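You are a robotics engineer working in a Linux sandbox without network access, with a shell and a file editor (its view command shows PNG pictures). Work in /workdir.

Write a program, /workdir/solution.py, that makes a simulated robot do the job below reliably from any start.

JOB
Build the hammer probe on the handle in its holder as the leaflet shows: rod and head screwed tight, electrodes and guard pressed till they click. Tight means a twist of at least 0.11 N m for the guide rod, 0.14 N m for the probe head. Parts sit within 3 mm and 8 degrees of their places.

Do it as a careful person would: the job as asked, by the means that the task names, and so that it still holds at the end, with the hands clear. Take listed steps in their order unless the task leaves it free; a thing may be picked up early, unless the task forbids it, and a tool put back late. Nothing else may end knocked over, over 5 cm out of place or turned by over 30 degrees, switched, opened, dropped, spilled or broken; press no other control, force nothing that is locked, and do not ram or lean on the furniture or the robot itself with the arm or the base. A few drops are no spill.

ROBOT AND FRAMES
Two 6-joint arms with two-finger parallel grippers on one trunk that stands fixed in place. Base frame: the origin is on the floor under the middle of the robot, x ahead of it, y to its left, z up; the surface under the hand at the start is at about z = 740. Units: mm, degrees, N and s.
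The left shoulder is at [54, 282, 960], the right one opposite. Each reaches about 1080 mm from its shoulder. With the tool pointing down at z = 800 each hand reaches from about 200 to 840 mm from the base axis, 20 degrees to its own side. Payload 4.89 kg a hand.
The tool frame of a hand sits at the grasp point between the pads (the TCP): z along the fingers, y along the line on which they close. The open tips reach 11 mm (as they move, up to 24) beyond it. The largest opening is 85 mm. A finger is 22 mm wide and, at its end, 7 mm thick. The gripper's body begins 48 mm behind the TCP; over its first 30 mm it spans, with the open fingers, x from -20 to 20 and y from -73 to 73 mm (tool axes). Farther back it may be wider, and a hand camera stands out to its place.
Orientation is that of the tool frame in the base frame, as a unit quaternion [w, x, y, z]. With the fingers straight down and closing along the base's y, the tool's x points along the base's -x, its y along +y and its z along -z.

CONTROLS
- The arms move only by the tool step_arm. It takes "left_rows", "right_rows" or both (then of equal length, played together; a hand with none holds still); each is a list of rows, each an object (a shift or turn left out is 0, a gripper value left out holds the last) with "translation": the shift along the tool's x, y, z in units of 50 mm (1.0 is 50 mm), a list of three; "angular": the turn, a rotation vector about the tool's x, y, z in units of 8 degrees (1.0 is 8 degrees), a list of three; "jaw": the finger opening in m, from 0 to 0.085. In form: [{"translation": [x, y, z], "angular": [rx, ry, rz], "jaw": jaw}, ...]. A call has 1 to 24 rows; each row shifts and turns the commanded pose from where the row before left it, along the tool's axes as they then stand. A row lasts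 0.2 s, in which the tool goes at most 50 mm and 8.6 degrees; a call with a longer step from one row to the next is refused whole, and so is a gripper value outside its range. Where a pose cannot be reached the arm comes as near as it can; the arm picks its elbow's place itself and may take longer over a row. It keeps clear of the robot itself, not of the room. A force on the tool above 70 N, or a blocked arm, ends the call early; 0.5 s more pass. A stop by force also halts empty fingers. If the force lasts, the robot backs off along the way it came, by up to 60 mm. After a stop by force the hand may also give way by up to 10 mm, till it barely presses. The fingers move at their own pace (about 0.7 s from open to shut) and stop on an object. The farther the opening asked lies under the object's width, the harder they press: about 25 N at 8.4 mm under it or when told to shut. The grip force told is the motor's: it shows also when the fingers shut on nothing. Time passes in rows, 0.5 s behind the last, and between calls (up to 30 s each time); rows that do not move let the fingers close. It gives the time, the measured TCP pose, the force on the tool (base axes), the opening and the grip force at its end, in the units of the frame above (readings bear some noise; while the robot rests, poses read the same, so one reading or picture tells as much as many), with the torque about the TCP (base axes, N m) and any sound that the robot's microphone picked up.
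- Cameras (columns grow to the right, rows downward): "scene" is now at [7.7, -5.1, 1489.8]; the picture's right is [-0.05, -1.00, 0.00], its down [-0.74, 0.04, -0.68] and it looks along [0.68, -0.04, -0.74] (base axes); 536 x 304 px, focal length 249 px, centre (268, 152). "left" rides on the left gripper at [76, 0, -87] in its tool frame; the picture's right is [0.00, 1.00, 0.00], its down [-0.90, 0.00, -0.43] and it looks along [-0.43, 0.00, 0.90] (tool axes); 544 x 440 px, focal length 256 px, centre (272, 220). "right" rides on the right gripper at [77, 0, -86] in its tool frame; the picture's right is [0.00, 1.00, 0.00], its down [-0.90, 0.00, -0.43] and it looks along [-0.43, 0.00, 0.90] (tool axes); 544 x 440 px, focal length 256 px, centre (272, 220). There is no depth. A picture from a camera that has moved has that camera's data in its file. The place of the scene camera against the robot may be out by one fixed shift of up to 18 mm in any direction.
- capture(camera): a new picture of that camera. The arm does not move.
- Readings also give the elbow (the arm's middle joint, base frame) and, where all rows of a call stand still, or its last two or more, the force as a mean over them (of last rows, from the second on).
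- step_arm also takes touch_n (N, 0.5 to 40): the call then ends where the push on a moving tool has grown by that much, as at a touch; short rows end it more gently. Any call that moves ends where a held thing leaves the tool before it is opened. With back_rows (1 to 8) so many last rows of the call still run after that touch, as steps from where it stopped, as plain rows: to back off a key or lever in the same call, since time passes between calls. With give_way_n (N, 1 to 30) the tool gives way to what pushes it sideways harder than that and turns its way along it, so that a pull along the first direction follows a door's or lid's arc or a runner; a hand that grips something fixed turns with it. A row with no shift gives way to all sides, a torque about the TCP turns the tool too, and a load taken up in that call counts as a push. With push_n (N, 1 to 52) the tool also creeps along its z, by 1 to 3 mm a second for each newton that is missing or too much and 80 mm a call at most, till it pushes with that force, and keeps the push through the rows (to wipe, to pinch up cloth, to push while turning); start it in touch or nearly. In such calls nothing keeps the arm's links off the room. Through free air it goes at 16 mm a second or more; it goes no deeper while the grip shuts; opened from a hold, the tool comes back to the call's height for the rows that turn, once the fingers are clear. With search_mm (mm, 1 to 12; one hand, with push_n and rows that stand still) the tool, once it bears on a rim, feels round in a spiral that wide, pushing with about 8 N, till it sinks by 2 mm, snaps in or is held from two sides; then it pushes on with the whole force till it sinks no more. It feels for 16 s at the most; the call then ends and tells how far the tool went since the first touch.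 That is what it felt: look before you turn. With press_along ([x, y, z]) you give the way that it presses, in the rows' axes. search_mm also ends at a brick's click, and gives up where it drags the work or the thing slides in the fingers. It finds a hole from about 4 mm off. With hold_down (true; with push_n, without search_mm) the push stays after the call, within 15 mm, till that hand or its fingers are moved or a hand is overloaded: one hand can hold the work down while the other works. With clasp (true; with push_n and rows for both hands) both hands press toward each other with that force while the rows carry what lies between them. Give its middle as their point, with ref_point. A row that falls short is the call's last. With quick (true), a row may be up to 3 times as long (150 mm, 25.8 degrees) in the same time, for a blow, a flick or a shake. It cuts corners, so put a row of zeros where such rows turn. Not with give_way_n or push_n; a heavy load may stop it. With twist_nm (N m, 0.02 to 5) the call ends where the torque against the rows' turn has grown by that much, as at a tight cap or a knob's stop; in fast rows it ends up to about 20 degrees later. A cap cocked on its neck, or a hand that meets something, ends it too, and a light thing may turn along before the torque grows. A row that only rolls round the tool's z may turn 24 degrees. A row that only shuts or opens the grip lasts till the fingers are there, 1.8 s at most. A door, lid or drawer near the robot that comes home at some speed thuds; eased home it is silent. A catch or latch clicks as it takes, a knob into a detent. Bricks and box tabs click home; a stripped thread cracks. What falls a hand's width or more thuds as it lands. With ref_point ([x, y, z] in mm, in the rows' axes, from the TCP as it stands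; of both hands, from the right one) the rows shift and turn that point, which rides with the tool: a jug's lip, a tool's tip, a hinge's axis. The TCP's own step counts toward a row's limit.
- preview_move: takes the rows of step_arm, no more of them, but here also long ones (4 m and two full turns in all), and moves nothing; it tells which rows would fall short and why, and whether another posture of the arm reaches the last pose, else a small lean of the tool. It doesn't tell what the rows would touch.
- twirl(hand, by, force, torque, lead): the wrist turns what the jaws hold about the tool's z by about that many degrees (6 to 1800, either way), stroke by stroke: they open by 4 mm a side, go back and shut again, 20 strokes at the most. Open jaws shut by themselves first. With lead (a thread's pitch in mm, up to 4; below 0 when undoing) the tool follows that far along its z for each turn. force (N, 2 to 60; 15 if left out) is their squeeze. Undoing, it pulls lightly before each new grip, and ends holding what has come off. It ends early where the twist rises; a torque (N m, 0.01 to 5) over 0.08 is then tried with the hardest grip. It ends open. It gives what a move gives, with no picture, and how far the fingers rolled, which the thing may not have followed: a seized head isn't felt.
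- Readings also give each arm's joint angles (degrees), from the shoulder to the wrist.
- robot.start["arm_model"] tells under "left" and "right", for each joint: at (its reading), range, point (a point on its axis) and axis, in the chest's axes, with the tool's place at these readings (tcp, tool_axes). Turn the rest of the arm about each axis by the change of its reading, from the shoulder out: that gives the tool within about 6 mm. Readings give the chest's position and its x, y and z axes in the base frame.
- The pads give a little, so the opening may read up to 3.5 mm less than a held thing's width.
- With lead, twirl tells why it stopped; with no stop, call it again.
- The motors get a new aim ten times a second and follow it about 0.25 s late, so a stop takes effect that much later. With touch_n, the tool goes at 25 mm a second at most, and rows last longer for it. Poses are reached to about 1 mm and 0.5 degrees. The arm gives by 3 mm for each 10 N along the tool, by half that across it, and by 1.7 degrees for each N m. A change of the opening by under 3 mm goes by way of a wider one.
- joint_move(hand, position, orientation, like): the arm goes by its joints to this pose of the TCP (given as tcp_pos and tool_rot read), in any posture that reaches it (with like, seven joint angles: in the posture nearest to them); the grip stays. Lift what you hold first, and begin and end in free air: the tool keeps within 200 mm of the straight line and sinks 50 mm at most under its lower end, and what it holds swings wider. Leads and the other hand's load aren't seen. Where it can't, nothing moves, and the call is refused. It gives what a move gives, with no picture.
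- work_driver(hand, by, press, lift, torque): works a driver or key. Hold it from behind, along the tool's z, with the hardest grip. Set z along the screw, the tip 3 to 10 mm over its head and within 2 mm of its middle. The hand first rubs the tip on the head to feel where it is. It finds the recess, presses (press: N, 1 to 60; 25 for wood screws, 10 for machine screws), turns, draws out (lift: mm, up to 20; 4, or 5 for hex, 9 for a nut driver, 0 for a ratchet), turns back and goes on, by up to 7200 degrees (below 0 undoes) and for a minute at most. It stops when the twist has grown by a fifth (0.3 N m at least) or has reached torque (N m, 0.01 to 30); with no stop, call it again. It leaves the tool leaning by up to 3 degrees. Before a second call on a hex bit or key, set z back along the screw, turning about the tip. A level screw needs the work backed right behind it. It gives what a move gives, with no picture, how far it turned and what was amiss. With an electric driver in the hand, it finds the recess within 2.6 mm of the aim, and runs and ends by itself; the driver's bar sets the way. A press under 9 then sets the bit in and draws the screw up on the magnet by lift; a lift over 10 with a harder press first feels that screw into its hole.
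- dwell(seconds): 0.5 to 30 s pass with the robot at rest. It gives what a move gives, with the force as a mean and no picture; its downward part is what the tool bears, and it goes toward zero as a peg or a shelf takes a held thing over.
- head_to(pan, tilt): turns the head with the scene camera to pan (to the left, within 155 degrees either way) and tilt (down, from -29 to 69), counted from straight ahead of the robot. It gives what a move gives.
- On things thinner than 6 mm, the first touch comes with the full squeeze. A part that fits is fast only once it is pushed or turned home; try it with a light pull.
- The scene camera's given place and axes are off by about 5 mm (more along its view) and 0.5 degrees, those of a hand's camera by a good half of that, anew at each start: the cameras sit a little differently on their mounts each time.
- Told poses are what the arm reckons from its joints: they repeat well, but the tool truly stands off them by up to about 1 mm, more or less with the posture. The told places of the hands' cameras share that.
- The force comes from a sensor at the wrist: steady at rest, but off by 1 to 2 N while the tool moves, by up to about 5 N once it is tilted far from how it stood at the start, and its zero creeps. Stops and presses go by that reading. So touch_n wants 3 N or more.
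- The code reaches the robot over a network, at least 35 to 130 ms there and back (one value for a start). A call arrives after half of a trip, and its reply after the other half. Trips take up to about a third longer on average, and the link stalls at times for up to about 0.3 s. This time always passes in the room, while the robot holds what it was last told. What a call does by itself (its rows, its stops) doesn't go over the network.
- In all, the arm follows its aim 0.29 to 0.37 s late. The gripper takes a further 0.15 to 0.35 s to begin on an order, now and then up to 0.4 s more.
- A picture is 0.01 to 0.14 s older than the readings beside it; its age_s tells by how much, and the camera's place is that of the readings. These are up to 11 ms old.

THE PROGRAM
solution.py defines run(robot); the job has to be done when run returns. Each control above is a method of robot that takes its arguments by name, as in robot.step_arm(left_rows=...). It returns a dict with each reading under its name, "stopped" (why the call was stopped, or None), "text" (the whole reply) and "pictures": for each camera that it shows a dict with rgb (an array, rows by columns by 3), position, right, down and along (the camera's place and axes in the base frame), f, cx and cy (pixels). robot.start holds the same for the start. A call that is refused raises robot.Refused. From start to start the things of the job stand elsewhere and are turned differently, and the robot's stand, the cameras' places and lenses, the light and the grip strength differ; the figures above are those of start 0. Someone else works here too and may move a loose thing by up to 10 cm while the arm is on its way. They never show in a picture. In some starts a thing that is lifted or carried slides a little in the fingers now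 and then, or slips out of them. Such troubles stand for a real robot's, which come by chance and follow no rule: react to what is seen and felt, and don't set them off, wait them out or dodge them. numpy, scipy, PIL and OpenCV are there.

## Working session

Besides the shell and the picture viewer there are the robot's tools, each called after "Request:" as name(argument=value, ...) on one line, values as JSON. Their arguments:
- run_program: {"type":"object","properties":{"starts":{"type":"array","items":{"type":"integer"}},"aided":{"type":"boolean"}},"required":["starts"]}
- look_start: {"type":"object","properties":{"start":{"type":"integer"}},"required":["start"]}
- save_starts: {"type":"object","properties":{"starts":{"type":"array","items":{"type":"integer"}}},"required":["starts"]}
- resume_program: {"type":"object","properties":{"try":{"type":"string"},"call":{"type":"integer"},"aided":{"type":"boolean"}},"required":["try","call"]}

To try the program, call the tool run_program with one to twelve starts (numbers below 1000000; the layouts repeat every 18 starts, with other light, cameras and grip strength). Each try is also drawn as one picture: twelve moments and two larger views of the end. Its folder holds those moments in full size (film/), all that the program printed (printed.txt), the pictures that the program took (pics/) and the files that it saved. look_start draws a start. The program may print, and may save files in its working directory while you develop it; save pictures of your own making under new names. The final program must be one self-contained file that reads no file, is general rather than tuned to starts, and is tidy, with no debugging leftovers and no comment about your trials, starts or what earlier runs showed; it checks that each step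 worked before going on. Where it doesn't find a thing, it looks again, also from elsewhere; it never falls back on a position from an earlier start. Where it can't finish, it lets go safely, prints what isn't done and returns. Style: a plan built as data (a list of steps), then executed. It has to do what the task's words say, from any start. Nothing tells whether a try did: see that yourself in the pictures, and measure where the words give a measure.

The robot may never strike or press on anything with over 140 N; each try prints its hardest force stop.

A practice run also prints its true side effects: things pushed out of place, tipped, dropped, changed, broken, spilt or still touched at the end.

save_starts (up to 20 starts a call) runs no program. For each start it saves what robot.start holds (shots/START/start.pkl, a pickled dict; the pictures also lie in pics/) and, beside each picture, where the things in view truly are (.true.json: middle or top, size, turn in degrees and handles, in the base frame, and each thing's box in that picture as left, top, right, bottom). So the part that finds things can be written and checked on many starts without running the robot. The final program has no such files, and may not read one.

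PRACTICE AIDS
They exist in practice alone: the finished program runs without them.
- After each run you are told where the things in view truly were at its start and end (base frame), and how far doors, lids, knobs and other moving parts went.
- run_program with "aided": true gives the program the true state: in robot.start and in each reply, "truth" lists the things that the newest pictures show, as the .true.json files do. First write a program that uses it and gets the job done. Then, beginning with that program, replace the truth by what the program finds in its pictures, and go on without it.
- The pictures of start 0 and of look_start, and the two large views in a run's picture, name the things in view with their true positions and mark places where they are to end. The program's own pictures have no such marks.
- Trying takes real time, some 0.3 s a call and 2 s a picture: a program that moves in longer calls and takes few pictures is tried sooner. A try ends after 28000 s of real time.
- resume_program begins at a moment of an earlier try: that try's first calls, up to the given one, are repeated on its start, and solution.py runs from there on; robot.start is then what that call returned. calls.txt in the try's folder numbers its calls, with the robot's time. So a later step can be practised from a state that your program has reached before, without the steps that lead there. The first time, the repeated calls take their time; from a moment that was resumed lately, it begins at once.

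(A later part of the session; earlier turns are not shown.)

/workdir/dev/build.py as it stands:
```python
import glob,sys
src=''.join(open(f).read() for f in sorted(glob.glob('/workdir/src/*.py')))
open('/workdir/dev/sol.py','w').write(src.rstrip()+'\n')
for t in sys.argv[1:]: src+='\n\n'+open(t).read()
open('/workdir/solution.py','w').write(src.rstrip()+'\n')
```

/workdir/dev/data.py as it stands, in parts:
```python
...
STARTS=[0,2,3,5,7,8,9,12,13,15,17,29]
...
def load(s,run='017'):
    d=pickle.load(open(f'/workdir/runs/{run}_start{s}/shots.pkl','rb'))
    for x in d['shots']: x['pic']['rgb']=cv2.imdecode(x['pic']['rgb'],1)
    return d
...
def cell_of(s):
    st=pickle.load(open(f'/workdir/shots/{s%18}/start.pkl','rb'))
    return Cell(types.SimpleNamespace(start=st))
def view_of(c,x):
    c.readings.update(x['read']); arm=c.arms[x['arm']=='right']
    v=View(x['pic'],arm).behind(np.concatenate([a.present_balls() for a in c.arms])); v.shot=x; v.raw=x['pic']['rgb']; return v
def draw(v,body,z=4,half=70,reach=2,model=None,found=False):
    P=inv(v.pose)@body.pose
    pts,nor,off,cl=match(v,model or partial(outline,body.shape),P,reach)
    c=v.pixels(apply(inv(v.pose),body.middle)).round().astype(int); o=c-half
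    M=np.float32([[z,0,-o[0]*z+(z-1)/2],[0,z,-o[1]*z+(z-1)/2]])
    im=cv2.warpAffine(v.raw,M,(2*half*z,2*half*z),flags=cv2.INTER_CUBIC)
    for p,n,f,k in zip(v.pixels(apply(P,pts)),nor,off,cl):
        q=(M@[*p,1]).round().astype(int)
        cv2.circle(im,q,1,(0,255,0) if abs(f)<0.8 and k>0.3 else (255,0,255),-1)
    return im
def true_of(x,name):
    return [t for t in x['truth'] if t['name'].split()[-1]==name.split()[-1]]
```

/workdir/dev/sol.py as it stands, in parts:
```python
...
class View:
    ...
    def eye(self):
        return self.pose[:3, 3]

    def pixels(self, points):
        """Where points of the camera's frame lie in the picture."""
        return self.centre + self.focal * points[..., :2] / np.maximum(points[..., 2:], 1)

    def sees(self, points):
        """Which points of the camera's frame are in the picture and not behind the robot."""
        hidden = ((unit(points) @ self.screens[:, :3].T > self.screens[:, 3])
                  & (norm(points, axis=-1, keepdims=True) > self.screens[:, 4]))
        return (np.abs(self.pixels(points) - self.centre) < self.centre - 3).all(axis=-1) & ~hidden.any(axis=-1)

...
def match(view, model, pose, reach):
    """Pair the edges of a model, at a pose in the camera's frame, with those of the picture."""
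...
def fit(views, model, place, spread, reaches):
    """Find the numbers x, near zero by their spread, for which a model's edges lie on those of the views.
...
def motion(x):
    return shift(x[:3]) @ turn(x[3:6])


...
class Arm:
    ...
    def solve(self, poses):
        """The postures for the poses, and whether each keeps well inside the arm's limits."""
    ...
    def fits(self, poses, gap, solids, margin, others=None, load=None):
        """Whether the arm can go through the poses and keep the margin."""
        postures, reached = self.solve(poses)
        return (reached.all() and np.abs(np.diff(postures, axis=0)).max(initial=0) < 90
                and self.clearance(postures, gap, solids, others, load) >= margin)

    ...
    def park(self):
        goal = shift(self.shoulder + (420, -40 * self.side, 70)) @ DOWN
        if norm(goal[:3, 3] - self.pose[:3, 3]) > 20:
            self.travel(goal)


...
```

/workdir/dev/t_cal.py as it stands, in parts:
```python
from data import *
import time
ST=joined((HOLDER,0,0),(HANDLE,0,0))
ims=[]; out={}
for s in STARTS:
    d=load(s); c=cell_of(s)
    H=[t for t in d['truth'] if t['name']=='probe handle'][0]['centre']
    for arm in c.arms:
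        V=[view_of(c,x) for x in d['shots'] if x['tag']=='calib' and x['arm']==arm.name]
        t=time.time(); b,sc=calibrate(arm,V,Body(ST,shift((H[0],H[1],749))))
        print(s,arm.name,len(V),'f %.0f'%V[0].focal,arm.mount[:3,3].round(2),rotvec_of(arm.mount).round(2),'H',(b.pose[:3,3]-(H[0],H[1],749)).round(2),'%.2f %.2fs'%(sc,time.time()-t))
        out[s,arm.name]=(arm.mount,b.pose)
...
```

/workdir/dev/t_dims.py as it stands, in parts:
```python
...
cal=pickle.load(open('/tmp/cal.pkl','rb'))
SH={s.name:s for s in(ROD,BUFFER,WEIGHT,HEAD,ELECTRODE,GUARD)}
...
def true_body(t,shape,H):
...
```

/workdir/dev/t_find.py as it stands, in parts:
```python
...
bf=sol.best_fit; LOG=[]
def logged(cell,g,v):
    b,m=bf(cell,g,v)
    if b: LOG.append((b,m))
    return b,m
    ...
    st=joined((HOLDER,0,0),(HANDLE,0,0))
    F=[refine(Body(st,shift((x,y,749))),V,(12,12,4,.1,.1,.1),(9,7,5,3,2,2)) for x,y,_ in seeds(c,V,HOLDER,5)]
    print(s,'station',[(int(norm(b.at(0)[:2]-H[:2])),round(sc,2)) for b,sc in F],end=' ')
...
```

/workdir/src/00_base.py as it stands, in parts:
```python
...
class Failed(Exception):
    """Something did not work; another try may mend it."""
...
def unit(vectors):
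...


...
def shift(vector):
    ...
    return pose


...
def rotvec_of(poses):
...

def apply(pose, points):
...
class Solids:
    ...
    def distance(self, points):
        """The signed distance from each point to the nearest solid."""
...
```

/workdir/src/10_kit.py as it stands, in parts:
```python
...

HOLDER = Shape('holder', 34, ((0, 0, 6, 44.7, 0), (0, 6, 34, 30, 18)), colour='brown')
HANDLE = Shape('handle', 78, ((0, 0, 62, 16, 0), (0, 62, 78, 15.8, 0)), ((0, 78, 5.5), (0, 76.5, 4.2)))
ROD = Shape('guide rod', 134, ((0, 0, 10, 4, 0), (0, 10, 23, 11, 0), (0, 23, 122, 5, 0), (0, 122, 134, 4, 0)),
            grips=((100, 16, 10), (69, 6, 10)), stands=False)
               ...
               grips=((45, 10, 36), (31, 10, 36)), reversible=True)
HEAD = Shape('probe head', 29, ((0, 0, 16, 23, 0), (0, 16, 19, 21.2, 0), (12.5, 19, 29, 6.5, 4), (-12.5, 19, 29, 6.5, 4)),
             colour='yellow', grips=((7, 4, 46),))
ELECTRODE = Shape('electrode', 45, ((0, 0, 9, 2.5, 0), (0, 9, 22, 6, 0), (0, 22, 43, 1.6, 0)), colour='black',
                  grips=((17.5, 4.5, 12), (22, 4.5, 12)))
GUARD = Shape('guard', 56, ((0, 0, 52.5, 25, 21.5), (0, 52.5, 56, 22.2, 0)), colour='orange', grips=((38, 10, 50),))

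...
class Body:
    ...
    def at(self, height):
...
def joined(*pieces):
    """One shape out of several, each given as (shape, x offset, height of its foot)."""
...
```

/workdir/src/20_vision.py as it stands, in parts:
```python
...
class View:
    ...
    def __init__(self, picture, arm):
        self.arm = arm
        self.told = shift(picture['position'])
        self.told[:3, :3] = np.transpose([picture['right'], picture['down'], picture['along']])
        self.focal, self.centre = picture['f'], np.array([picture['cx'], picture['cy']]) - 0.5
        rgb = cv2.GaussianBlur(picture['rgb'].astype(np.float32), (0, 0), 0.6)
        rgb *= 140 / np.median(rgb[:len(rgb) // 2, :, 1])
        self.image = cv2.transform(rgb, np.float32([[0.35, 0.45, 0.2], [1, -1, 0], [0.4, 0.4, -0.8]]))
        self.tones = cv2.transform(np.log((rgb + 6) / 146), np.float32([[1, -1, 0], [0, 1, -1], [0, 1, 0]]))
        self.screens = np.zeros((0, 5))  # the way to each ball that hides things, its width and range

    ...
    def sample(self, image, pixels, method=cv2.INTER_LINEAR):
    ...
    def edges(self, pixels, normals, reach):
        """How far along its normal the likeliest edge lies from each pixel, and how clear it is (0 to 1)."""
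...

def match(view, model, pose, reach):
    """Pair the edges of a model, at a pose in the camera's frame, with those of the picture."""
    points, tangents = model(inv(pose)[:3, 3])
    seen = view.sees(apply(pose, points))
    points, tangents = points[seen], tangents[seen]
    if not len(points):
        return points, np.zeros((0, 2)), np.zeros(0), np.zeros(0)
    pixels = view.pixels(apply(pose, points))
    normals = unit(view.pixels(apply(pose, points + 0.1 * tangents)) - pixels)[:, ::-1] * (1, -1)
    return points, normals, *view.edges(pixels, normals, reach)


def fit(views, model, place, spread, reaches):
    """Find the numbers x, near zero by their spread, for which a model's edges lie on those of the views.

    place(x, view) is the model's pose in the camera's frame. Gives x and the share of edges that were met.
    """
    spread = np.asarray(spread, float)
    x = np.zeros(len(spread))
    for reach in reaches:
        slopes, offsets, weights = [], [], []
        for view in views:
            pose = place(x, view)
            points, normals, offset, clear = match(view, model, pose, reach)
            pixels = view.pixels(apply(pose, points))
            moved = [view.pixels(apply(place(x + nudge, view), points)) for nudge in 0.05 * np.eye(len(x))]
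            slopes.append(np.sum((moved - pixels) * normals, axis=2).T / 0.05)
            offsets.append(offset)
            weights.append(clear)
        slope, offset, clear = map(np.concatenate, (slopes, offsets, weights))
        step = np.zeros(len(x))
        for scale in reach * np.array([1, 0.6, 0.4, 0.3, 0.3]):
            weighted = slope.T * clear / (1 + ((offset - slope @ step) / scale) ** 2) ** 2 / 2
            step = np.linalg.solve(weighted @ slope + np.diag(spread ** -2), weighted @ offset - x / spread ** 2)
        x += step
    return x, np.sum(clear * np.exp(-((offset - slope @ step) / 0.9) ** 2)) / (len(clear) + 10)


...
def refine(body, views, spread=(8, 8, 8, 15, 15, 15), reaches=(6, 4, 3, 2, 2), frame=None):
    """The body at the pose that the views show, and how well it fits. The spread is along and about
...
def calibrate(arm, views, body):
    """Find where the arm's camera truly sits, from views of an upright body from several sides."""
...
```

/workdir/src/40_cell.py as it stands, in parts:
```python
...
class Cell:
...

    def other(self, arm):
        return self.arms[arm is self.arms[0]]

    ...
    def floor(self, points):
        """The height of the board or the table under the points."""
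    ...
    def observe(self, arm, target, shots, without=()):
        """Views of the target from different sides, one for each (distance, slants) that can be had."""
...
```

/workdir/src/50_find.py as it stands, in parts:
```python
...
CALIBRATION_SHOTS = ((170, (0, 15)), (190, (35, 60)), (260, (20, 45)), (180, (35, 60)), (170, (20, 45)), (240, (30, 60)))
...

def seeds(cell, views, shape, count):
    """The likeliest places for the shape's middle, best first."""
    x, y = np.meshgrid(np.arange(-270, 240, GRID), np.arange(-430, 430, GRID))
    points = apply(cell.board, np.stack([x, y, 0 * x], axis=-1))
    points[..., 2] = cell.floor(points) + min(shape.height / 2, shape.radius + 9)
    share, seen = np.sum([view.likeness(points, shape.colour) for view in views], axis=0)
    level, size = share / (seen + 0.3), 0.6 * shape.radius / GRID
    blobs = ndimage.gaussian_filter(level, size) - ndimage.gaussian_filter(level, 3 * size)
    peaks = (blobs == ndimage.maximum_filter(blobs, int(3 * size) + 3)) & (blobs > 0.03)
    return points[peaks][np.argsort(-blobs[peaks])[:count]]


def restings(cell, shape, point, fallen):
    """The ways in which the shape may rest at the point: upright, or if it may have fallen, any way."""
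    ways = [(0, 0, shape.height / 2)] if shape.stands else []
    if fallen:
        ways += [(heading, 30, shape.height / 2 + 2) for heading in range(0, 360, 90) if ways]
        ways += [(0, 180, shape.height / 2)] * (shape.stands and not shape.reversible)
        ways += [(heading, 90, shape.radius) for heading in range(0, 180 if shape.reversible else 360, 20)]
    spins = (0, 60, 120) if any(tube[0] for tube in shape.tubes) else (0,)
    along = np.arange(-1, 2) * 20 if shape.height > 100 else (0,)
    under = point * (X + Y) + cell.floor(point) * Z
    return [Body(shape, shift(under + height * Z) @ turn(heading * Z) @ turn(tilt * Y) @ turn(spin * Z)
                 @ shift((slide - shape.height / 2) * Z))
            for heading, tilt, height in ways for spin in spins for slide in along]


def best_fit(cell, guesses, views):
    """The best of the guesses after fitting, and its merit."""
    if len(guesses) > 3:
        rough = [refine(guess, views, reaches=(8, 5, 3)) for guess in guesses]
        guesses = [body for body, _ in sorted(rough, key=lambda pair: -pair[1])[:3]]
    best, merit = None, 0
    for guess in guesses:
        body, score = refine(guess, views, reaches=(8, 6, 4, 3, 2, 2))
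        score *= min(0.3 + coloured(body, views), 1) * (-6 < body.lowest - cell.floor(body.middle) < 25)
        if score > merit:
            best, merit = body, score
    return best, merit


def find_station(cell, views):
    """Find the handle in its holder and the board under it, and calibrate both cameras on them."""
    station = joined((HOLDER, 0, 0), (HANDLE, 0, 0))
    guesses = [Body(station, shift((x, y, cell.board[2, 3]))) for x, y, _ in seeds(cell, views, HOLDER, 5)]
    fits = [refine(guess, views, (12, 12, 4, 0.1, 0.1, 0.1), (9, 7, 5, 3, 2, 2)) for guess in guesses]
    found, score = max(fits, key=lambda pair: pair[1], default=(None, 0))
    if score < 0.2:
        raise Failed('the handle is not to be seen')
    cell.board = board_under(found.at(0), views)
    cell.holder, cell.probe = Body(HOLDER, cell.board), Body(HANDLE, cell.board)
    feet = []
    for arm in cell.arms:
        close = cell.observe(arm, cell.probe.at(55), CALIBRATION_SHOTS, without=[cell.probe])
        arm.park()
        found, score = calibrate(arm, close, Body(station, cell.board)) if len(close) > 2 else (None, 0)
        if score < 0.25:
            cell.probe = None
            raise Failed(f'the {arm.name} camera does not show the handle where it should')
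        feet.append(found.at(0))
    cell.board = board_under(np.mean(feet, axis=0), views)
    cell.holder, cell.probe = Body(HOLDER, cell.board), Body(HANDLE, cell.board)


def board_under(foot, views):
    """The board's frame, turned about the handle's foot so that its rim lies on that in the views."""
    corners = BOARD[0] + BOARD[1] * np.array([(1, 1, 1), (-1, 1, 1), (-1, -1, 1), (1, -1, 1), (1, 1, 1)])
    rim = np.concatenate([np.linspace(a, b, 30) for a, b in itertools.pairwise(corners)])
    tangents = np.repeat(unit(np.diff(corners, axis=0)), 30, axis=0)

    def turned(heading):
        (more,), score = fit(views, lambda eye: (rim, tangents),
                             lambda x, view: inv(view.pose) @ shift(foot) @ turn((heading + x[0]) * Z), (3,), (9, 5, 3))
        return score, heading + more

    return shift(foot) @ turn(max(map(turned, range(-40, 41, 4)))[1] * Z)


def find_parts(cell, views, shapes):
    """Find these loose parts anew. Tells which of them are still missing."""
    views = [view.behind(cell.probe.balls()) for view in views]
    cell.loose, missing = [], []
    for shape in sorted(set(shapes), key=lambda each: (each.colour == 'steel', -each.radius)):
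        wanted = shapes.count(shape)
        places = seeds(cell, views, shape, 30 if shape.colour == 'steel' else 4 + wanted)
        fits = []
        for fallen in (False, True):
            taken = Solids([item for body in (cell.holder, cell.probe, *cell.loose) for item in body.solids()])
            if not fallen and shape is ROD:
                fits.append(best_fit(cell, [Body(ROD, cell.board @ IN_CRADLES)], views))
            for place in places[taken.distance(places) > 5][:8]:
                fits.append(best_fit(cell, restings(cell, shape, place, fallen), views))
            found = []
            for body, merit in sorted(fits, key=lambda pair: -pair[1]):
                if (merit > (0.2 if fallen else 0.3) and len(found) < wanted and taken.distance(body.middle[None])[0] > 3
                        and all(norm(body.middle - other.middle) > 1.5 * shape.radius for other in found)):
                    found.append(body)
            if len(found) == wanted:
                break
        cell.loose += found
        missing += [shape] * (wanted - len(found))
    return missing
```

View /tmp/m.png

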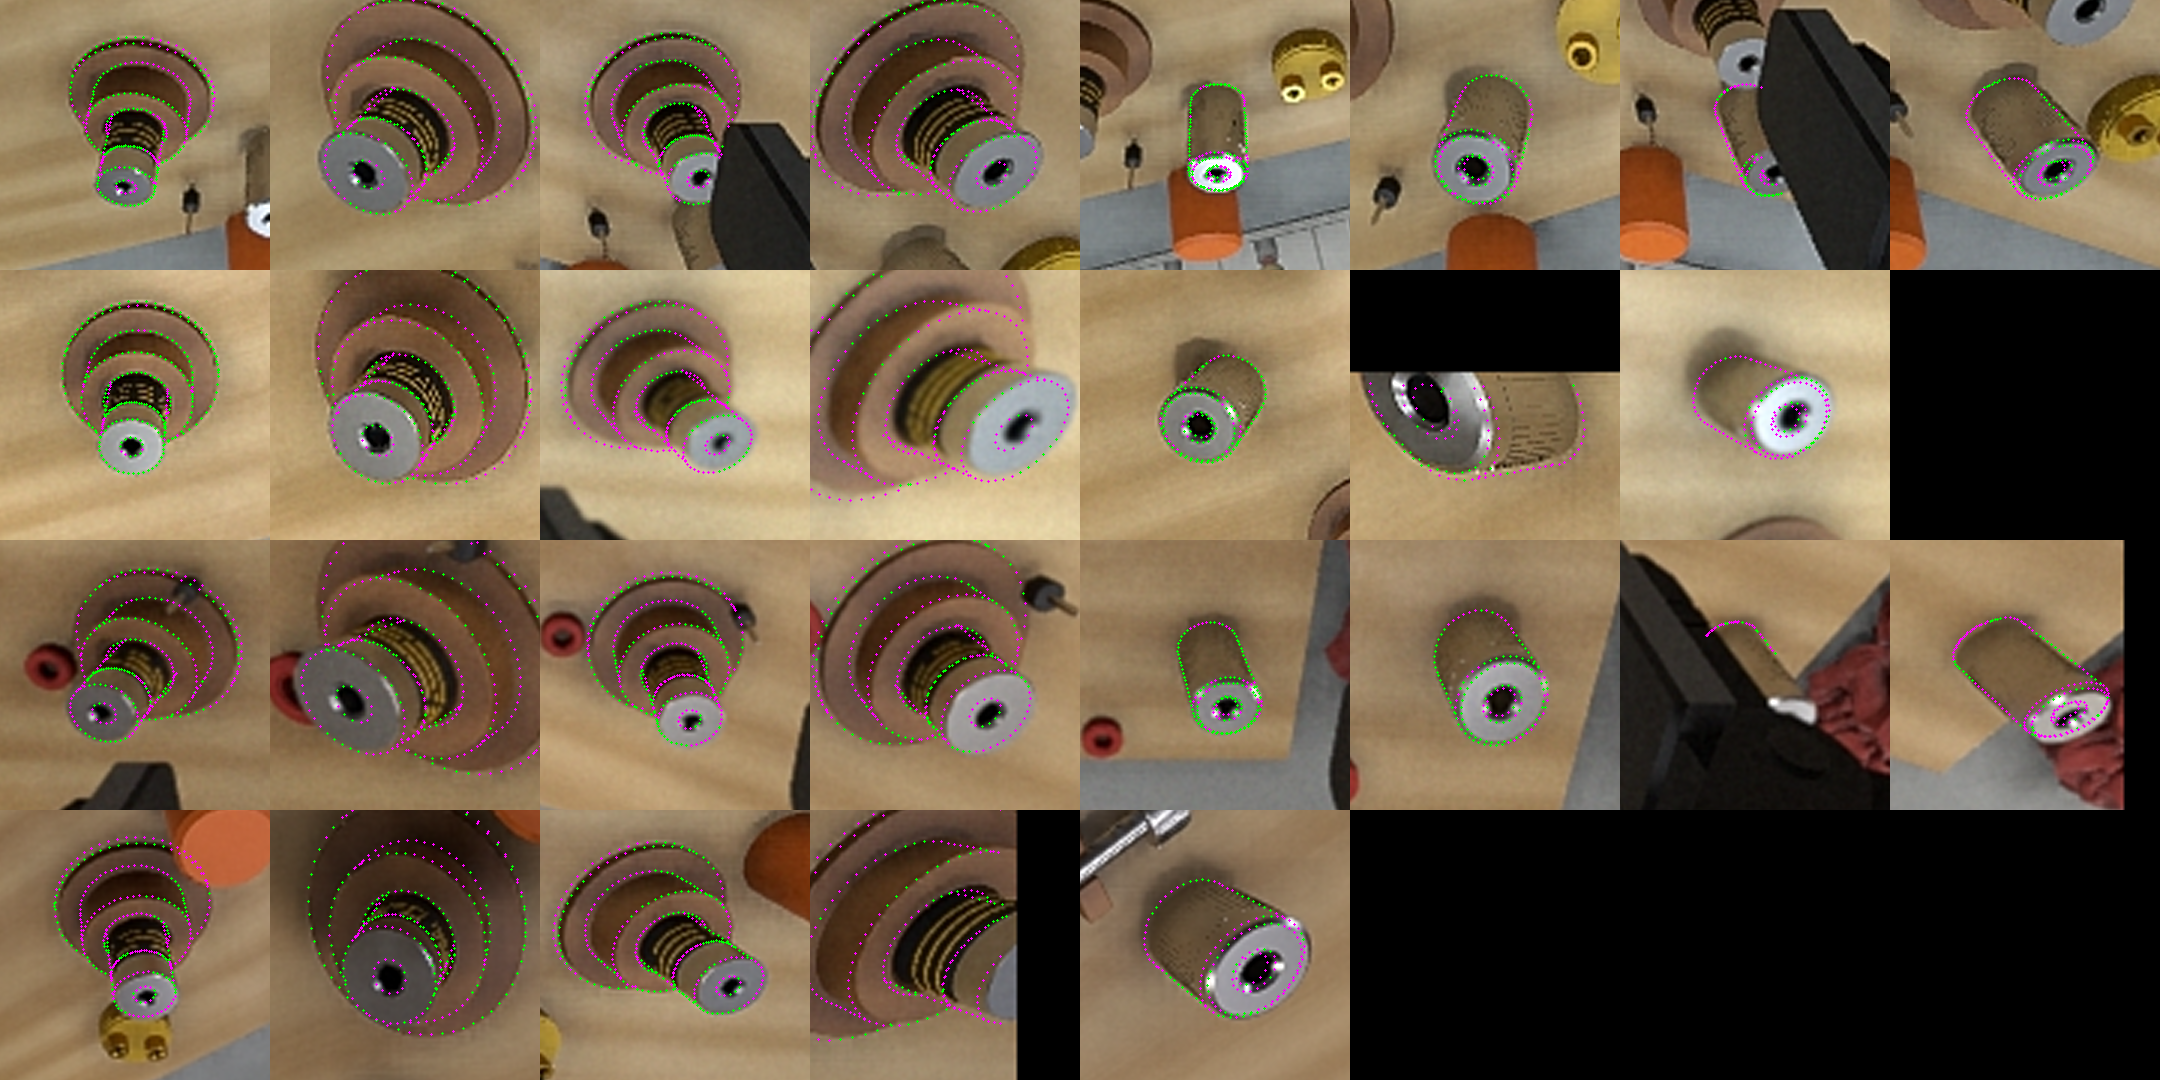

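```bash
cd /workdir && cat > dev/t_lens.py <<'E'
from data import *
from t_dims import cal,SH,true_body
np.set_printoptions(precision=2,suppress=True,linewidth=200)
ST=joined((HOLDER,0,0),(HANDLE,0,0))
for s in STARTS:
    d=load(s); c=cell_of(s)
    H=np.array([t for t in d['truth'] if t['name']=='probe handle'][0]['centre'])
    for a in c.arms:
        a.mount=cal[s,a.name][0].copy(); rows=[]
        V=[view_of(c,x) for x in d['shots'] if x['arm']==a.name]
        obs=[]
        for v in V:
            B=[Body(ST,shift((*H[:2],749)))]
            for t in v.shot['truth']:
                n=[k for k in SH if k.split()[-1]==t['name'].split()[-1]]
                if n and n[0] in('buffer','guard','slide weight') and not t['tilt']: B.append(true_body(t,SH[n[0]],H))
            for b in B:
                if not v.sees(apply(inv(v.pose),np.array([b.at(0),b.at(b.shape.height)]))).all(): continue
                P=inv(v.pose)@b.pose; m=apply(P,Z*b.shape.height*.7)
                x,sc=fit([v],partial(outline,b.shape),lambda x,v:shift((x[0],x[1],0))@P,(5,5),(5,3,2,2))
                if sc>0.42: obs.append((inv(v.told)@np.append(b.at(b.shape.height*.7),1),v.pixels(m+(x[0],x[1],0))-v.centre))
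        Pw=np.array([o[0][:3] for o in obs]); U=np.array([o[1] for o in obs])
        from scipy.optimize import least_squares
        def res(x,k):
            x=np.append(x,[0]*(10-len(x))); p=apply(inv(motion(x)),Pw); u=p[:,:2]/p[:,2:]; r2=(u**2).sum(1,keepdims=True)
            return (256*(1+x[6]/100)*u*(1+x[7]/100*r2)+x[8:10]-U).ravel()
        out=[]
        for n in(6,7,8):
            r=least_squares(res,np.zeros(n),args=(0,),loss='soft_l1',f_scale=.5); out.append((np.median(np.abs(r.fun)),r.x))
        print(s,a.name[0],len(obs),np.array([o[0] for o in out]),out[2][1],'| mine',a.mount[:3,3].round(1),rotvec_of(a.mount))
E
dev/py dev/t_lens.py
```

```text
0 l 46 [0.28 0.31 0.3 ] [ 0.66 -1.63 -1.   -0.24 -0.19 -0.22  0.57 -0.36] | mine [ 1.1  0.1 -2.7] [-0.07 -0.3  -0.28]
0 r 27 [0.42 0.38 0.34] [-0.61  4.71 -2.5  -0.04  0.15 -0.07  0.94  0.69] | mine [-0.3  4.8 -1.4] [ 0.04  0.17 -0.11]
2 l 36 [0.52 0.48 0.49] [ 1.96 -0.23 -0.13 -0.13  0.14 -0.04  0.49  0.34] | mine [ 1.4  0.2 -1.5] [-0.18  0.24  0.02]
2 r 30 [0.2  0.21 0.21] [ 0.64  1.45 -3.55 -0.01 -0.32 -0.11  0.46  0.03] | mine [ 0.   2.7 -4.3] [ 0.29 -0.15 -0.2 ]
3 l 37 [0.16 0.16 0.16] [ 0.53  1.27  5.89  0.1   0.17 -0.17  0.04 -0.01] | mine [0.5 2.2 4.1] [ 0.25  0.1  -0.09]
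3 r 43 [0.32 0.34 0.31] [ 2.48 -1.46 -5.46 -0.04  0.07 -0.02  0.73  0.38] | mine [ 3.2 -0.6 -5.8] [ 0.01 -0.01  0.01]
5 l 27 [0.34 0.34 0.33] [-0.99 -1.72 -2.67  0.05  0.35 -0.12  0.05 -0.11] | mine [-0.2 -0.4 -5.7] [ 0.18  0.09 -0.03]
5 r 40 [0.29 0.29 0.28] [ 0.98 -0.67  0.89  0.05  0.06 -0.04  0.45 -0.15] | mine [ 1.6  0.6 -0.4] [ 0.25  0.07 -0.06]
7 l 19 [0.12 0.12 0.11] [-0.92 -0.83 -4.68  0.21  0.   -0.2   0.48 -0.49] | mine [-1.5 -0.3 -6.1] [ 0.21  0.12 -0.31]
7 r 27 [0.18 0.17 0.14] [-2.39 -1.29 -2.63  0.05  0.25  0.18  0.36 -0.39] | mine [-2.   0.2 -4.6] [0.19 0.09 0.14]
8 l 31 [0.22 0.19 0.2 ] [-1.63  1.73 -0.86 -0.    0.3   0.27  0.58 -0.13] | mine [-1.8  3.3 -2. ] [0.26 0.3  0.21]
8 r 34 [0.4  0.37 0.38] [ 0.71 -0.63  0.05  0.02  0.23 -0.02  0.41 -0.56] | mine [ 0.5  0.8 -1.2] [ 0.21  0.07 -0.05]
9 l 22 [0.13 0.12 0.13] [-0.68  3.13 -5.69 -0.03  0.16 -0.16  0.35 -0.15] | mine [-0.8  4.1 -7.4] [ 0.05  0.23 -0.19]
9 r 30 [0.31 0.31 0.32] [-1.5  -0.28 -0.44 -0.03 -0.03 -0.07  0.1   0.14] | mine [-1.6  1.  -3.3] [ 0.12  0.01 -0.1 ]
12 l 53 [0.31 0.31 0.31] [ 3.06  0.21 -3.21  0.13  0.18 -0.2  -0.04  0.24] | mine [ 2.6  1.  -5.7] [ 0.13  0.16 -0.05]
12 r 27 [0.26 0.26 0.26] [-1.17  1.35 -0.15 -0.33  0.49 -0.03  0.15 -0.  ] | mine [-0.4  2.2 -1.8] [-0.06  0.27 -0.02]
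13 l 41 [0.15 0.15 0.15] [ 0.17  1.52  3.07 -0.15  0.36 -0.07 -0.17 -0.01] | mine [0.5 1.7 0.6] [-0.12  0.2  -0.06]
13 r 38 [0.47 0.41 0.43] [-0.36  1.23  0.4   0.25 -0.2  -0.13  1.08 -0.27] | mine [ 1.   2.3 -0.1] [ 0.23 -0.48  0.08]
15 l 29 [0.21 0.21 0.19] [ 0.49  0.81  1.53 -0.17 -0.24 -0.01  0.16 -0.24] | mine [ 0.7  2.3 -0.8] [ 0.05 -0.28 -0.04]
15 r 41 [0.32 0.34 0.34] [-2.36  0.1   1.64  0.28 -0.24 -0.01 -0.22  0.06] | mine [-2.1  0.2 -0.9] [ 0.25 -0.32 -0.08]
17 l 44 [0.49 0.47 0.49] [ 1.22  0.75  3.92 -0.05  0.07  0.11 -0.53  0.08] | mine [1.8 1.2 1. ] [-0.21  0.06  0.03]
17 r 20 [0.27 0.31 0.3 ] [-4.56 -0.45 -0.3  -0.    0.53 -0.21  0.99  0.18] | mine [-3.9  0.7 -0.7] [ 0.15  0.41 -0.2 ]
29 l 42 [0.16 0.14 0.13] [-2.4  -2.16 -4.92 -0.06 -0.21 -0.15 -0.36  0.08] | mine [-2.7 -1.4 -8. ] [ 0.01 -0.12 -0.2 ]
29 r 38 [0.24 0.21 0.2 ] [-0.12  1.05  2.18  0.02 -0.32  0.02  0.23  0.07] | mine [-0.4  1.9  0.1] [ 0.14 -0.2  -0.08]
```

```bash
cd /workdir && python - <<'E'
p='dev/t_lens.py'; s=open(p).read()
s=s.replace("for s in STARTS:","G={}\nfor s in STARTS:",1)
s=s.replace("        print(s,a.name[0]","        G[s,a.name]=motion(out[0][1])\n        0 and print(s,a.name[0]")
s+="pickle.dump(G,open('/workdir/dev/truecal.pkl','wb'))\n"
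open(p,'w').write(s)
E
dev/py dev/t_lens.py; cat > /tmp/a.py <<'E'
from data import *
from t_dims import SH,true_body,ST
from scipy.optimize import minimize
G=pickle.load(open('/workdir/dev/truecal.pkl','rb'))
import collections
F=collections.defaultdict(list)
for s in STARTS:
    d=load(s); c=cell_of(s)
    H=np.array([t for t in d['truth'] if t['name']=='probe handle'][0]['centre'])
    for a in c.arms: a.mount=G[s,a.name]
    for x in d['shots']:
        v=view_of(c,x)
        if x['tag']=='calib': F['probe'].append((v,Body(ST,shift((*H[:2],749)))))
        elif x['tag']!='survey':
            T=[t for t in true_of(x,x['tag'][0]) if norm(np.array(t['centre'])-x['tag'][1])<4 and not t['tilt']]
            if T: F[x['tag'][0]].append((v,true_body(T[0],SH[x['tag'][0]],H)))
print([t for t in d['truth'] if 'hand' in t['name'] or 'hold' in t['name']][0])
for n,items in F.items():
    sh=items[0][1].shape
    if sh is ROD: continue
    C=sorted({(x, z, r) for x, low, high, *radii in sh.tubes for z in (low, high) for r in radii if r}.union(sh.rings))
    R=collections.defaultdict(list)
    for v,b in items:
        P=inv(v.pose)@b.pose; m=apply(P,Z*sh.height/2)
        x,sc=fit([v],partial(outline,sh),lambda x,v:shift((x[0],x[1],0))@P,(3,3),(3,2,2)); P=shift((x[0],x[1],0))@P
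        pts,nor,off,cl=match(v,partial(outline,sh),P,2); px=v.pixels(apply(P,pts))
        for k in C:
            rad=pts*(1,1,0)-(k[0],0,0); on=(abs(pts[:,2]-k[1])<1e-3)&(abs(norm(rad,axis=1)-k[2])<1e-3)&(cl>0.4)
            jr=np.sum((v.pixels(apply(P,pts+0.1*unit(rad)))-px)*nor,1)*10; jz=np.sum((v.pixels(apply(P,pts+0.1*Z))-px)*nor,1)*10
            R[k]+=list(np.stack([jr,jz,off],1)[on])
    for k in C:
        A=np.array(R[k])
        if len(A)<60: continue
        x=np.zeros(2)
        for _ in range(20):
            w=1/(1+((A[:,2]-A[:,:2]@x)/0.6)**2)**2; x=np.linalg.solve(A[:,:2].T*w@A[:,:2]+np.eye(2),A[:,:2].T*w@A[:,2])
        print(n,k,len(A),'r %.2f z %.2f'%(k[2]+x[0],k[1]+x[1]),'inl %.2f'%w.mean())
E
dev/py /tmp/a.py
```

```text
{'name': 'probe handle', 'centre': [710.0, 30.0, 788.0], 'size': [32.0, 32.0, 78.0], 'yaw': -90.0, 'tilt': 0, 'foot_top_z': [749.0, 827.0]}
probe (0, 0, 44.7) 2542 r 43.97 z 0.89 inl 0.68
probe (0, 6, 18) 140 r 18.37 z 6.24 inl 0.40
probe (0, 6, 30) 2461 r 29.79 z 7.89 inl 0.71
probe (0, 6, 44.7) 5269 r 44.32 z 6.47 inl 0.54
probe (0, 34, 18) 3635 r 18.17 z 34.33 inl 0.79
probe (0, 34, 30) 5460 r 29.78 z 33.49 inl 0.72
probe (0, 62, 15.8) 2355 r 15.82 z 62.03 inl 0.80
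probe (0, 62, 16) 2518 r 15.87 z 62.08 inl 0.77
probe (0, 78, 5.5) 1488 r 5.50 z 78.12 inl 0.74
probe (0, 78, 15.8) 5259 r 15.58 z 77.89 inl 0.68
buffer (0, 1.5, 5.5) 152 r 5.79 z 1.62 inl 0.70
buffer (0, 1.5, 13) 644 r 12.76 z 1.55 inl 0.77
buffer (0, 10.5, 5.5) 546 r 5.48 z 10.48 inl 0.81
buffer (0, 10.5, 13) 1329 r 12.93 z 10.36 inl 0.81
slide weight (0, 2, 18) 208 r 17.96 z 2.03 inl 0.73
slide weight (0, 60, 5.5) 296 r 5.37 z 59.90 inl 0.69
slide weight (0, 60, 18) 987 r 17.95 z 59.98 inl 0.78
slide weight (0, 62, 7.5) 371 r 7.38 z 62.19 inl 0.77
slide weight (0, 62, 16) 857 r 16.09 z 62.03 inl 0.77
probe head (-12.5, 19, 6.5) 128 r 6.84 z 18.37 inl 0.75
probe head (-12.5, 29, 4) 136 r 3.99 z 29.14 inl 0.72
probe head (-12.5, 29, 6.5) 228 r 6.55 z 29.04 inl 0.63
probe head (0, 0, 23) 361 r 22.84 z 0.46 inl 0.59
probe head (0, 16, 21.2) 265 r 20.90 z 15.74 inl 0.57
probe head (0, 16, 23) 730 r 23.00 z 15.87 inl 0.75
probe head (0, 19, 21.2) 642 r 21.14 z 18.43 inl 0.43
probe head (12.5, 19, 6.5) 125 r 6.86 z 18.33 inl 0.77
probe head (12.5, 29, 4) 142 r 4.03 z 29.07 inl 0.77
probe head (12.5, 29, 6.5) 231 r 6.50 z 28.97 inl 0.67
electrode (0, 9, 6) 378 r 5.77 z 9.25 inl 0.68
electrode (0, 22, 1.6) 146 r 1.55 z 22.00 inl 0.60
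electrode (0, 22, 6) 606 r 5.76 z 21.55 inl 0.62
electrode (0, 43, 1.6) 239 r 0.86 z 43.45 inl 0.55
guard (0, 0, 25) 418 r 24.92 z 0.44 inl 0.77
guard (0, 52.5, 22.2) 261 r 22.00 z 54.33 inl 0.74
guard (0, 52.5, 25) 1020 r 24.91 z 51.92 inl 0.69
guard (0, 56, 22.2) 983 r 22.04 z 56.06 inl 0.66
```

```bash
cd /workdir && python - <<'E'
p='src/10_kit.py'; s=open(p).read()
s=s.replace("((0, 0, 6, 44.7, 0), (0, 6, 34, 30, 18))","((0, 0.5, 7, 44, 0), (0, 8, 33.7, 29.8, 18))")
s=s.replace("((0, 0, 62, 16, 0), (0, 62, 78, 15.8, 0))","((0, 0, 62, 15.9, 0), (0, 62, 78, 15.6, 0))")
s=s.replace("((0, 0, 52.5, 25, 21.5), (0, 52.5, 56, 22.2, 0))","((0, 0, 52, 25, 21.5), (0, 52, 56, 22, 0))")
s=s.replace("((0, 0, 9, 2.5, 0), (0, 9, 22, 6, 0), (0, 22, 43, 1.6, 0))","((0, 0, 9, 2.5, 0), (0, 9, 21.7, 5.8, 0), (0, 21.7, 42, 1.5, 0))")
s=s.replace("(0, 16, 19, 21.2, 0), (12.5, 19, 29, 6.5, 4), (-12.5, 19, 29, 6.5, 4)","(0, 16, 18.4, 21, 0), (12.5, 18.4, 29, 6.5, 4), (-12.5, 18.4, 29, 6.5, 4)")
open(p,'w').write(s)
E
python dev/build.py; dev/py dev/t_cal.py >/dev/null; dev/py /tmp/a.py | grep '^probe ('; cat > /tmp/b.py <<'E'
from data import *
G=pickle.load(open('/workdir/dev/truecal.pkl','rb')); cal=pickle.load(open('/tmp/cal.pkl','rb'))
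E=np.array([[*(inv(G[k])@cal[k][0])[:3,3],*rotvec_of(inv(G[k])@cal[k][0])] for k in G]); print(E.mean(0).round(2),E.std(0).round(2))
print(np.array([cal[k][1][2,3] for k in G]).round(1))
E
dev/py /tmp/b.py
```

```text
probe (0, 0.5, 44) 2670 r 43.95 z 0.79 inl 0.74
probe (0, 7, 44) 5709 r 43.91 z 7.56 inl 0.67
probe (0, 8, 18) 147 r 18.31 z 8.20 inl 0.40
probe (0, 8, 29.8) 2596 r 29.82 z 7.90 inl 0.76
probe (0, 33.7, 18) 3641 r 18.15 z 34.24 inl 0.81
probe (0, 33.7, 29.8) 5472 r 29.77 z 33.41 inl 0.71
probe (0, 62, 15.6) 2350 r 15.77 z 61.91 inl 0.77
probe (0, 62, 15.9) 2490 r 15.83 z 61.98 inl 0.75
probe (0, 78, 5.5) 1484 r 5.50 z 78.09 inl 0.73
probe (0, 78, 15.6) 5265 r 15.56 z 77.87 inl 0.70
[ 0.07  0.35 -0.3   0.06 -0.02 -0.01] [0.53 0.42 0.44 0.09 0.13 0.08]
[749.3 748.3 750.1 748.6 748.8 749.  749.  748.7 749.  749.2 748.8 748.5
 749.2 749.4 749.8 748.3 748.5 749.1 749.2 749.2 749.5 749.  749.1 749.1]
```

```bash
cd /workdir && python - <<'E'
p='src/10_kit.py'; s=open(p).read()
s=s.replace("((0, 0.5, 7, 44, 0), (0, 8, 33.7, 29.8, 18))","((0, 0.5, 7.6, 44, 0), (0, 8, 33.7, 29.8, 18))")
open(p,'w').write(s)
p='src/20_vision.py'; s=open(p).read()
s=s.replace('''        self.screens = np.zeros((0, 5))''','''        slopes = cv2.Sobel(self.image, -1, 1, 0) + 1j * cv2.Sobel(self.image, -1, 0, 1)
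        grain = (slopes ** 2).sum(axis=2) / ((np.abs(slopes) ** 2).sum(axis=2) + 2000)
        self.grain = cv2.GaussianBlur(np.dstack([grain.real, grain.imag]), (0, 0), 0.7)  # edges' doubled headings
        self.screens = np.zeros((0, 5))''')
a=s.index('def match('); b=s.index('def fit(')
s=s[:a]+'''def project(view, model, pose):
    """The points on a model's edges that the view sees, with the model at a pose in the camera's frame,
    and the edges' normals in the picture."""
    points, tangents = model(inv(pose)[:3, 3])
    seen = view.sees(apply(pose, points))
    points, tangents = points[seen], tangents[seen]
    ways = view.pixels(apply(pose, points + 0.1 * tangents)) - view.pixels(apply(pose, points))
    return points, unit(ways)[:, ::-1] * (1, -1)


def sweep(body, views, span):
    """The body moved level, by up to the span, to where the views' edges run most like its own, and how well they do."""
    steps = np.linspace(-span, span, 17)
    moves = np.array([(x, y, 0) for x in steps for y in steps])
    total, count = np.zeros(len(moves)), 10
    for view in views:
        pose = inv(view.pose) @ body.pose
        points, normals = (array[::2] for array in project(view, partial(outline, body.shape), pose))
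        if len(points):
            grain = view.sample(view.grain, view.pixels(apply(pose, points) + (moves @ view.pose[:3, :3])[:, None]))
            doubled = (normals @ (1, 1j)) ** 2
            total += grain[..., 0] @ doubled.real + grain[..., 1] @ doubled.imag
            count += len(points)
    return Body(body.shape, shift(moves[total.argmax()]) @ body.pose), total.max() / count


'''+s[b:]
s=s.replace('''            points, normals, offset, clear = match(view, model, pose, reach)
            pixels = view.pixels(apply(pose, points))
''','''            points, normals = project(view, model, pose)
            pixels = view.pixels(apply(pose, points))
            offset, clear = view.edges(pixels, normals, reach) if len(points) else np.zeros((2, 0))
''')
open(p,'w').write(s)
p='src/50_find.py'; s=open(p).read()
s=s.replace('''def seeds(cell, views, shape, count):
    """The likeliest places for the shape's middle, best first."""''','''def seeds(cell, views, shape, height):
    """The likely places of the shape, best first, from how the views look at this height over the floor."""''')
s=s.replace("cell.floor(points) + min(shape.height / 2, shape.radius + 9)","cell.floor(points) + height")
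s=s.replace("[np.argsort(-blobs[peaks])[:count]]","[np.argsort(-blobs[peaks])]")
s=s.replace('''    along = np.arange(-1, 2) * 20 if shape.height > 100 else (0,)
''','')
s=s.replace('''                 @ shift((slide - shape.height / 2) * Z))
            for heading, tilt, height in ways for spin in spins for slide in along]''','''                 @ shift(-shape.height / 2 * Z))
            for heading, tilt, height in ways for spin in spins]''')
s=s.replace('''def best_fit(cell, guesses, views):''','''def best_fit(cell, guesses, views, span):''')
s=s.replace('''    if len(guesses) > 3:
        rough = [refine(guess, views, reaches=(8, 5, 3)) for guess in guesses]
        guesses = [body for body, _ in sorted(rough, key=lambda pair: -pair[1])[:3]]
    best, merit = None, 0
    for guess in guesses:
        body, score = refine(guess, views, reaches=(8, 6, 4, 3, 2, 2))''','''    best, merit = None, 0
    for guess, _ in sorted((sweep(guess, views, span) for guess in guesses), key=lambda pair: -pair[1])[:3]:
        body, score = refine(guess, views, reaches=(5, 4, 3, 2, 2))''')
a=s.index('def find_station('); b=s.index('def board_under(')
s=s[:a]+'''def find_station(cell, views):
    """Find the handle in its holder and the board under it, and calibrate both cameras on them."""
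    station = joined((HOLDER, 0, 0), (HANDLE, 0, 0))
    guesses = [Body(station, shift((x, y, cell.board[2, 3]))) for x, y, _ in seeds(cell, views, HOLDER, 15)[:5]]
    feet = []
    for arm in cell.arms:
        own = [view for view in views if view.arm is arm]
        rough, score = max((sweep(guess, own, 22) for guess in guesses), key=lambda pair: pair[1], default=(None, 0))
        if score > 0.15:
            cell.settle(board_under(rough.at(0), own))
            close = cell.observe(arm, cell.probe.at(55), CALIBRATION_SHOTS, without=[cell.probe])
            arm.park()
            found, score = calibrate(arm, close, rough) if len(close) > 2 else (None, 0)
        if score < 0.3:
            cell.probe = None
            raise Failed(f'the {arm.name} camera does not show the handle')
        feet.append(found.at(0))
    cell.settle(board_under(np.mean(feet, axis=0), views))


'''+s[b:]
s=s.replace('''        places = seeds(cell, views, shape, 30 if shape.colour == 'steel' else 4 + wanted)
''','')
s=s.replace('''IN_CRADLES)], views))
            for place in places[taken.distance(places) > 5][:8]:
                fits.append(best_fit(cell, restings(cell, shape, place, fallen), views))''','''IN_CRADLES)], views, 10))
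            places = seeds(cell, views, shape, shape.radius if fallen else shape.height * (0.9 if steel else 0.5))
            for place in places[taken.distance(places) > 5][:12 if steel else 5]:
                fits.append(best_fit(cell, restings(cell, shape, place, fallen), views, 12 + shape.height / 6))''')
s=s.replace("        wanted = shapes.count(shape)\n","        wanted, steel = shapes.count(shape), shape.colour == 'steel'\n")
open(p,'w').write(s)
p='src/40_cell.py'; s=open(p).read()
s=s.replace('''    def other(self, arm):''','''    def settle(self, board):
        self.board, self.holder, self.probe = board, Body(HOLDER, board), Body(HANDLE, board)

    def other(self, arm):''')
open(p,'w').write(s)
p='dev/data.py'; s=open(p).read()
s=s.replace("def draw(",'''def match(view,model,pose,reach):
    pts,nor=project(view,model,pose)
    return (pts,nor,*(view.edges(view.pixels(apply(pose,pts)),nor,reach) if len(pts) else np.zeros((2,0))))
def draw(''')
open(p,'w').write(s)
p='dev/t_find.py'; s=open(p).read()
s=s.replace("def logged(cell,g,v):\n    b,m=bf(cell,g,v)","def logged(*a):\n    b,m=bf(*a)")
a=s.index("    F=[refine"); b=s.index("    for a in c.arms: a.mount")
s=s[:a]+'''    G=[Body(st,shift((x,y,749))) for x,y,_ in seeds(c,V,HOLDER,15)[:5]]
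    print(s,end=' ')
    for own in(V[:2],V[2:]): print([(int(norm(b.at(0)[:2]-H[:2])),round(float(sc),2)) for b,sc in sorted([sweep(g,own,22) for g in G],key=lambda p:-p[1])[:2]],end=' ')
'''+s[b:]
open(p,'w').write(s)
E
python dev/build.py && dev/py dev/t_cal.py >/dev/null; dev/py dev/t_find.py
```

```text
0 [(1, 0.52), (231, 0.09)] [(6, 0.6), (229, 0.1)] yaw -0.06 0.4s 3.2s MISSING ['electrode']
     gua 2.0/0.51 hea 2.3/0.50 buf 2.3/0.68 buf 2.7/0.65 ele 2.5/0.45 wei 1.9/0.56 rod 1.7/0.31 | false rod 0.00 buf 0.22 wei 0.19 hea 0.18 ele 0.20 gua 0.00
2 [(3, 0.54), (236, 0.1)] [(2, 0.55), (198, 0.11)] yaw -0.12 0.3s 3.0s MISSING ['electrode']
     gua 0.6/0.49 hea 1.2/0.41 buf 1.6/0.60 buf 1.6/0.57 ele 2.2/0.45 wei 0.9/0.54 rod 2.8/0.39 | false rod 0.00 buf 0.20 wei 0.20 hea 0.17 ele 0.14 gua 0.03
3 [(6, 0.44), (290, 0.24)] [(3, 0.58), (268, 0.14)] yaw 0.03 0.3s 1.8s  []
     gua 1.3/0.54 hea 2.1/0.49 buf 0.8/0.67 buf 1.6/0.64 ele 1.7/0.41 ele 3.3/0.37 wei 1.5/0.54 rod 0.8/0.36 | false rod 0.00 buf 0.20 wei 0.13 hea 0.14 ele 0.09 gua 0.04
5 [(2, 0.53), (210, 0.17)] [(1, 0.58), (204, 0.13)] yaw -0.07 0.4s 2.3s  []
     gua 2.0/0.55 hea 3.2/0.45 buf 1.3/0.71 buf 2.0/0.64 ele 5.4/0.42 ele 3.3/0.42 wei 2.7/0.57 rod 0.9/0.40 | false rod 0.00 buf 0.20 wei 0.32 hea 0.21 ele 0.13 gua 0.04
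7 [(4, 0.54), (214, 0.1)] [(1, 0.59), (195, 0.12)] yaw 0.09 0.3s 2.6s MISSING ['electrode']
     gua 1.8/0.52 hea 1.3/0.48 buf 2.5/0.64 buf 4.7/0.32 ele 2.1/0.35 wei 0.8/0.55 rod 3.3/0.38 | false rod 0.00 buf 0.23 wei 0.22 hea 0.16 ele 0.14 gua 0.04
8 [(0, 0.55), (239, 0.22)] [(3, 0.62), (215, 0.21)] yaw 0.14 0.4s 5.2s  []
     gua 1.8/0.53 hea 1.8/0.40 buf 3.9/0.67 buf 2.4/0.66 ele 2.5/0.42 ele 1.6/0.38 wei 3.2/0.52 rod 455.7/0.33 | false rod 0.33 buf 0.21 wei 0.19 hea 0.10 ele 0.19 gua 0.00
9 [(3, 0.42), (269, 0.16)] [(1, 0.57), (281, 0.19)] yaw 0.01 0.3s 4.5s MISSING ['electrode']
     gua 1.3/0.50 hea 0.3/0.41 buf 0.5/0.54 buf 2.3/0.32 ele 1.8/0.36 wei 1.1/0.49 rod 216.5/0.27 | false rod 0.27 buf 0.20 wei 0.15 hea 0.18 ele 0.16 gua 0.00
12 [(2, 0.49), (131, 0.22)] [(5, 0.56), (144, 0.17)] yaw -0.05 0.3s 4.9s MISSING ['electrode', 'electrode']
     gua 1.5/0.49 hea 0.8/0.29 buf 2.0/0.64 buf 1.6/0.56 wei 0.9/0.50 rod 3.1/0.34 | false rod 0.00 buf 0.21 wei 0.22 hea 0.19 ele 0.18 gua 0.03
13 [(4, 0.49), (254, 0.22)] [(4, 0.57), (202, 0.17)] yaw -0.18 0.3s 4.7s  []
     gua 3.7/0.45 hea 1.1/0.31 buf 2.1/0.56 buf 1.4/0.55 ele 3.6/0.32 ele 3.4/0.29 wei 1.5/0.39 rod 481.9/0.33 | false rod 0.33 buf 0.22 wei 0.19 hea 0.18 ele 0.15 gua 0.04
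15 [(3, 0.52), (125, 0.16)] [(4, 0.62), (163, 0.24)] yaw 0.12 0.4s 2.4s  []
     gua 1.5/0.51 hea 2.4/0.35 buf 1.2/0.61 buf 1.0/0.61 ele 1.9/0.34 ele 1.5/0.26 wei 0.9/0.50 rod 1.5/0.37 | false rod 0.00 buf 0.23 wei 0.15 hea 0.11 ele 0.14 gua 0.02
17 [(2, 0.45), (221, 0.25)] [(3, 0.57), (234, 0.08)] yaw -0.13 0.3s 1.6s  []
     gua 1.2/0.50 hea 1.5/0.42 buf 1.7/0.62 buf 7.8/0.36 ele 1.7/0.43 ele 3.7/0.40 wei 1.1/0.60 rod 1.3/0.36 | false rod 0.00 buf 0.21 wei 0.24 hea 0.17 ele 0.13 gua 0.04
29 [(6, 0.5), (287, 0.26)] [(2, 0.57), (247, 0.14)] yaw -0.04 0.3s 1.8s  []
     gua 0.6/0.54 hea 0.9/0.48 buf 0.4/0.67 buf 1.1/0.65 ele 1.5/0.43 ele 1.4/0.42 wei 1.3/0.65 rod 1.7/0.36 | false rod 0.00 buf 0.19 wei 0.19 hea 0.18 ele 0.24 gua 0.04
```

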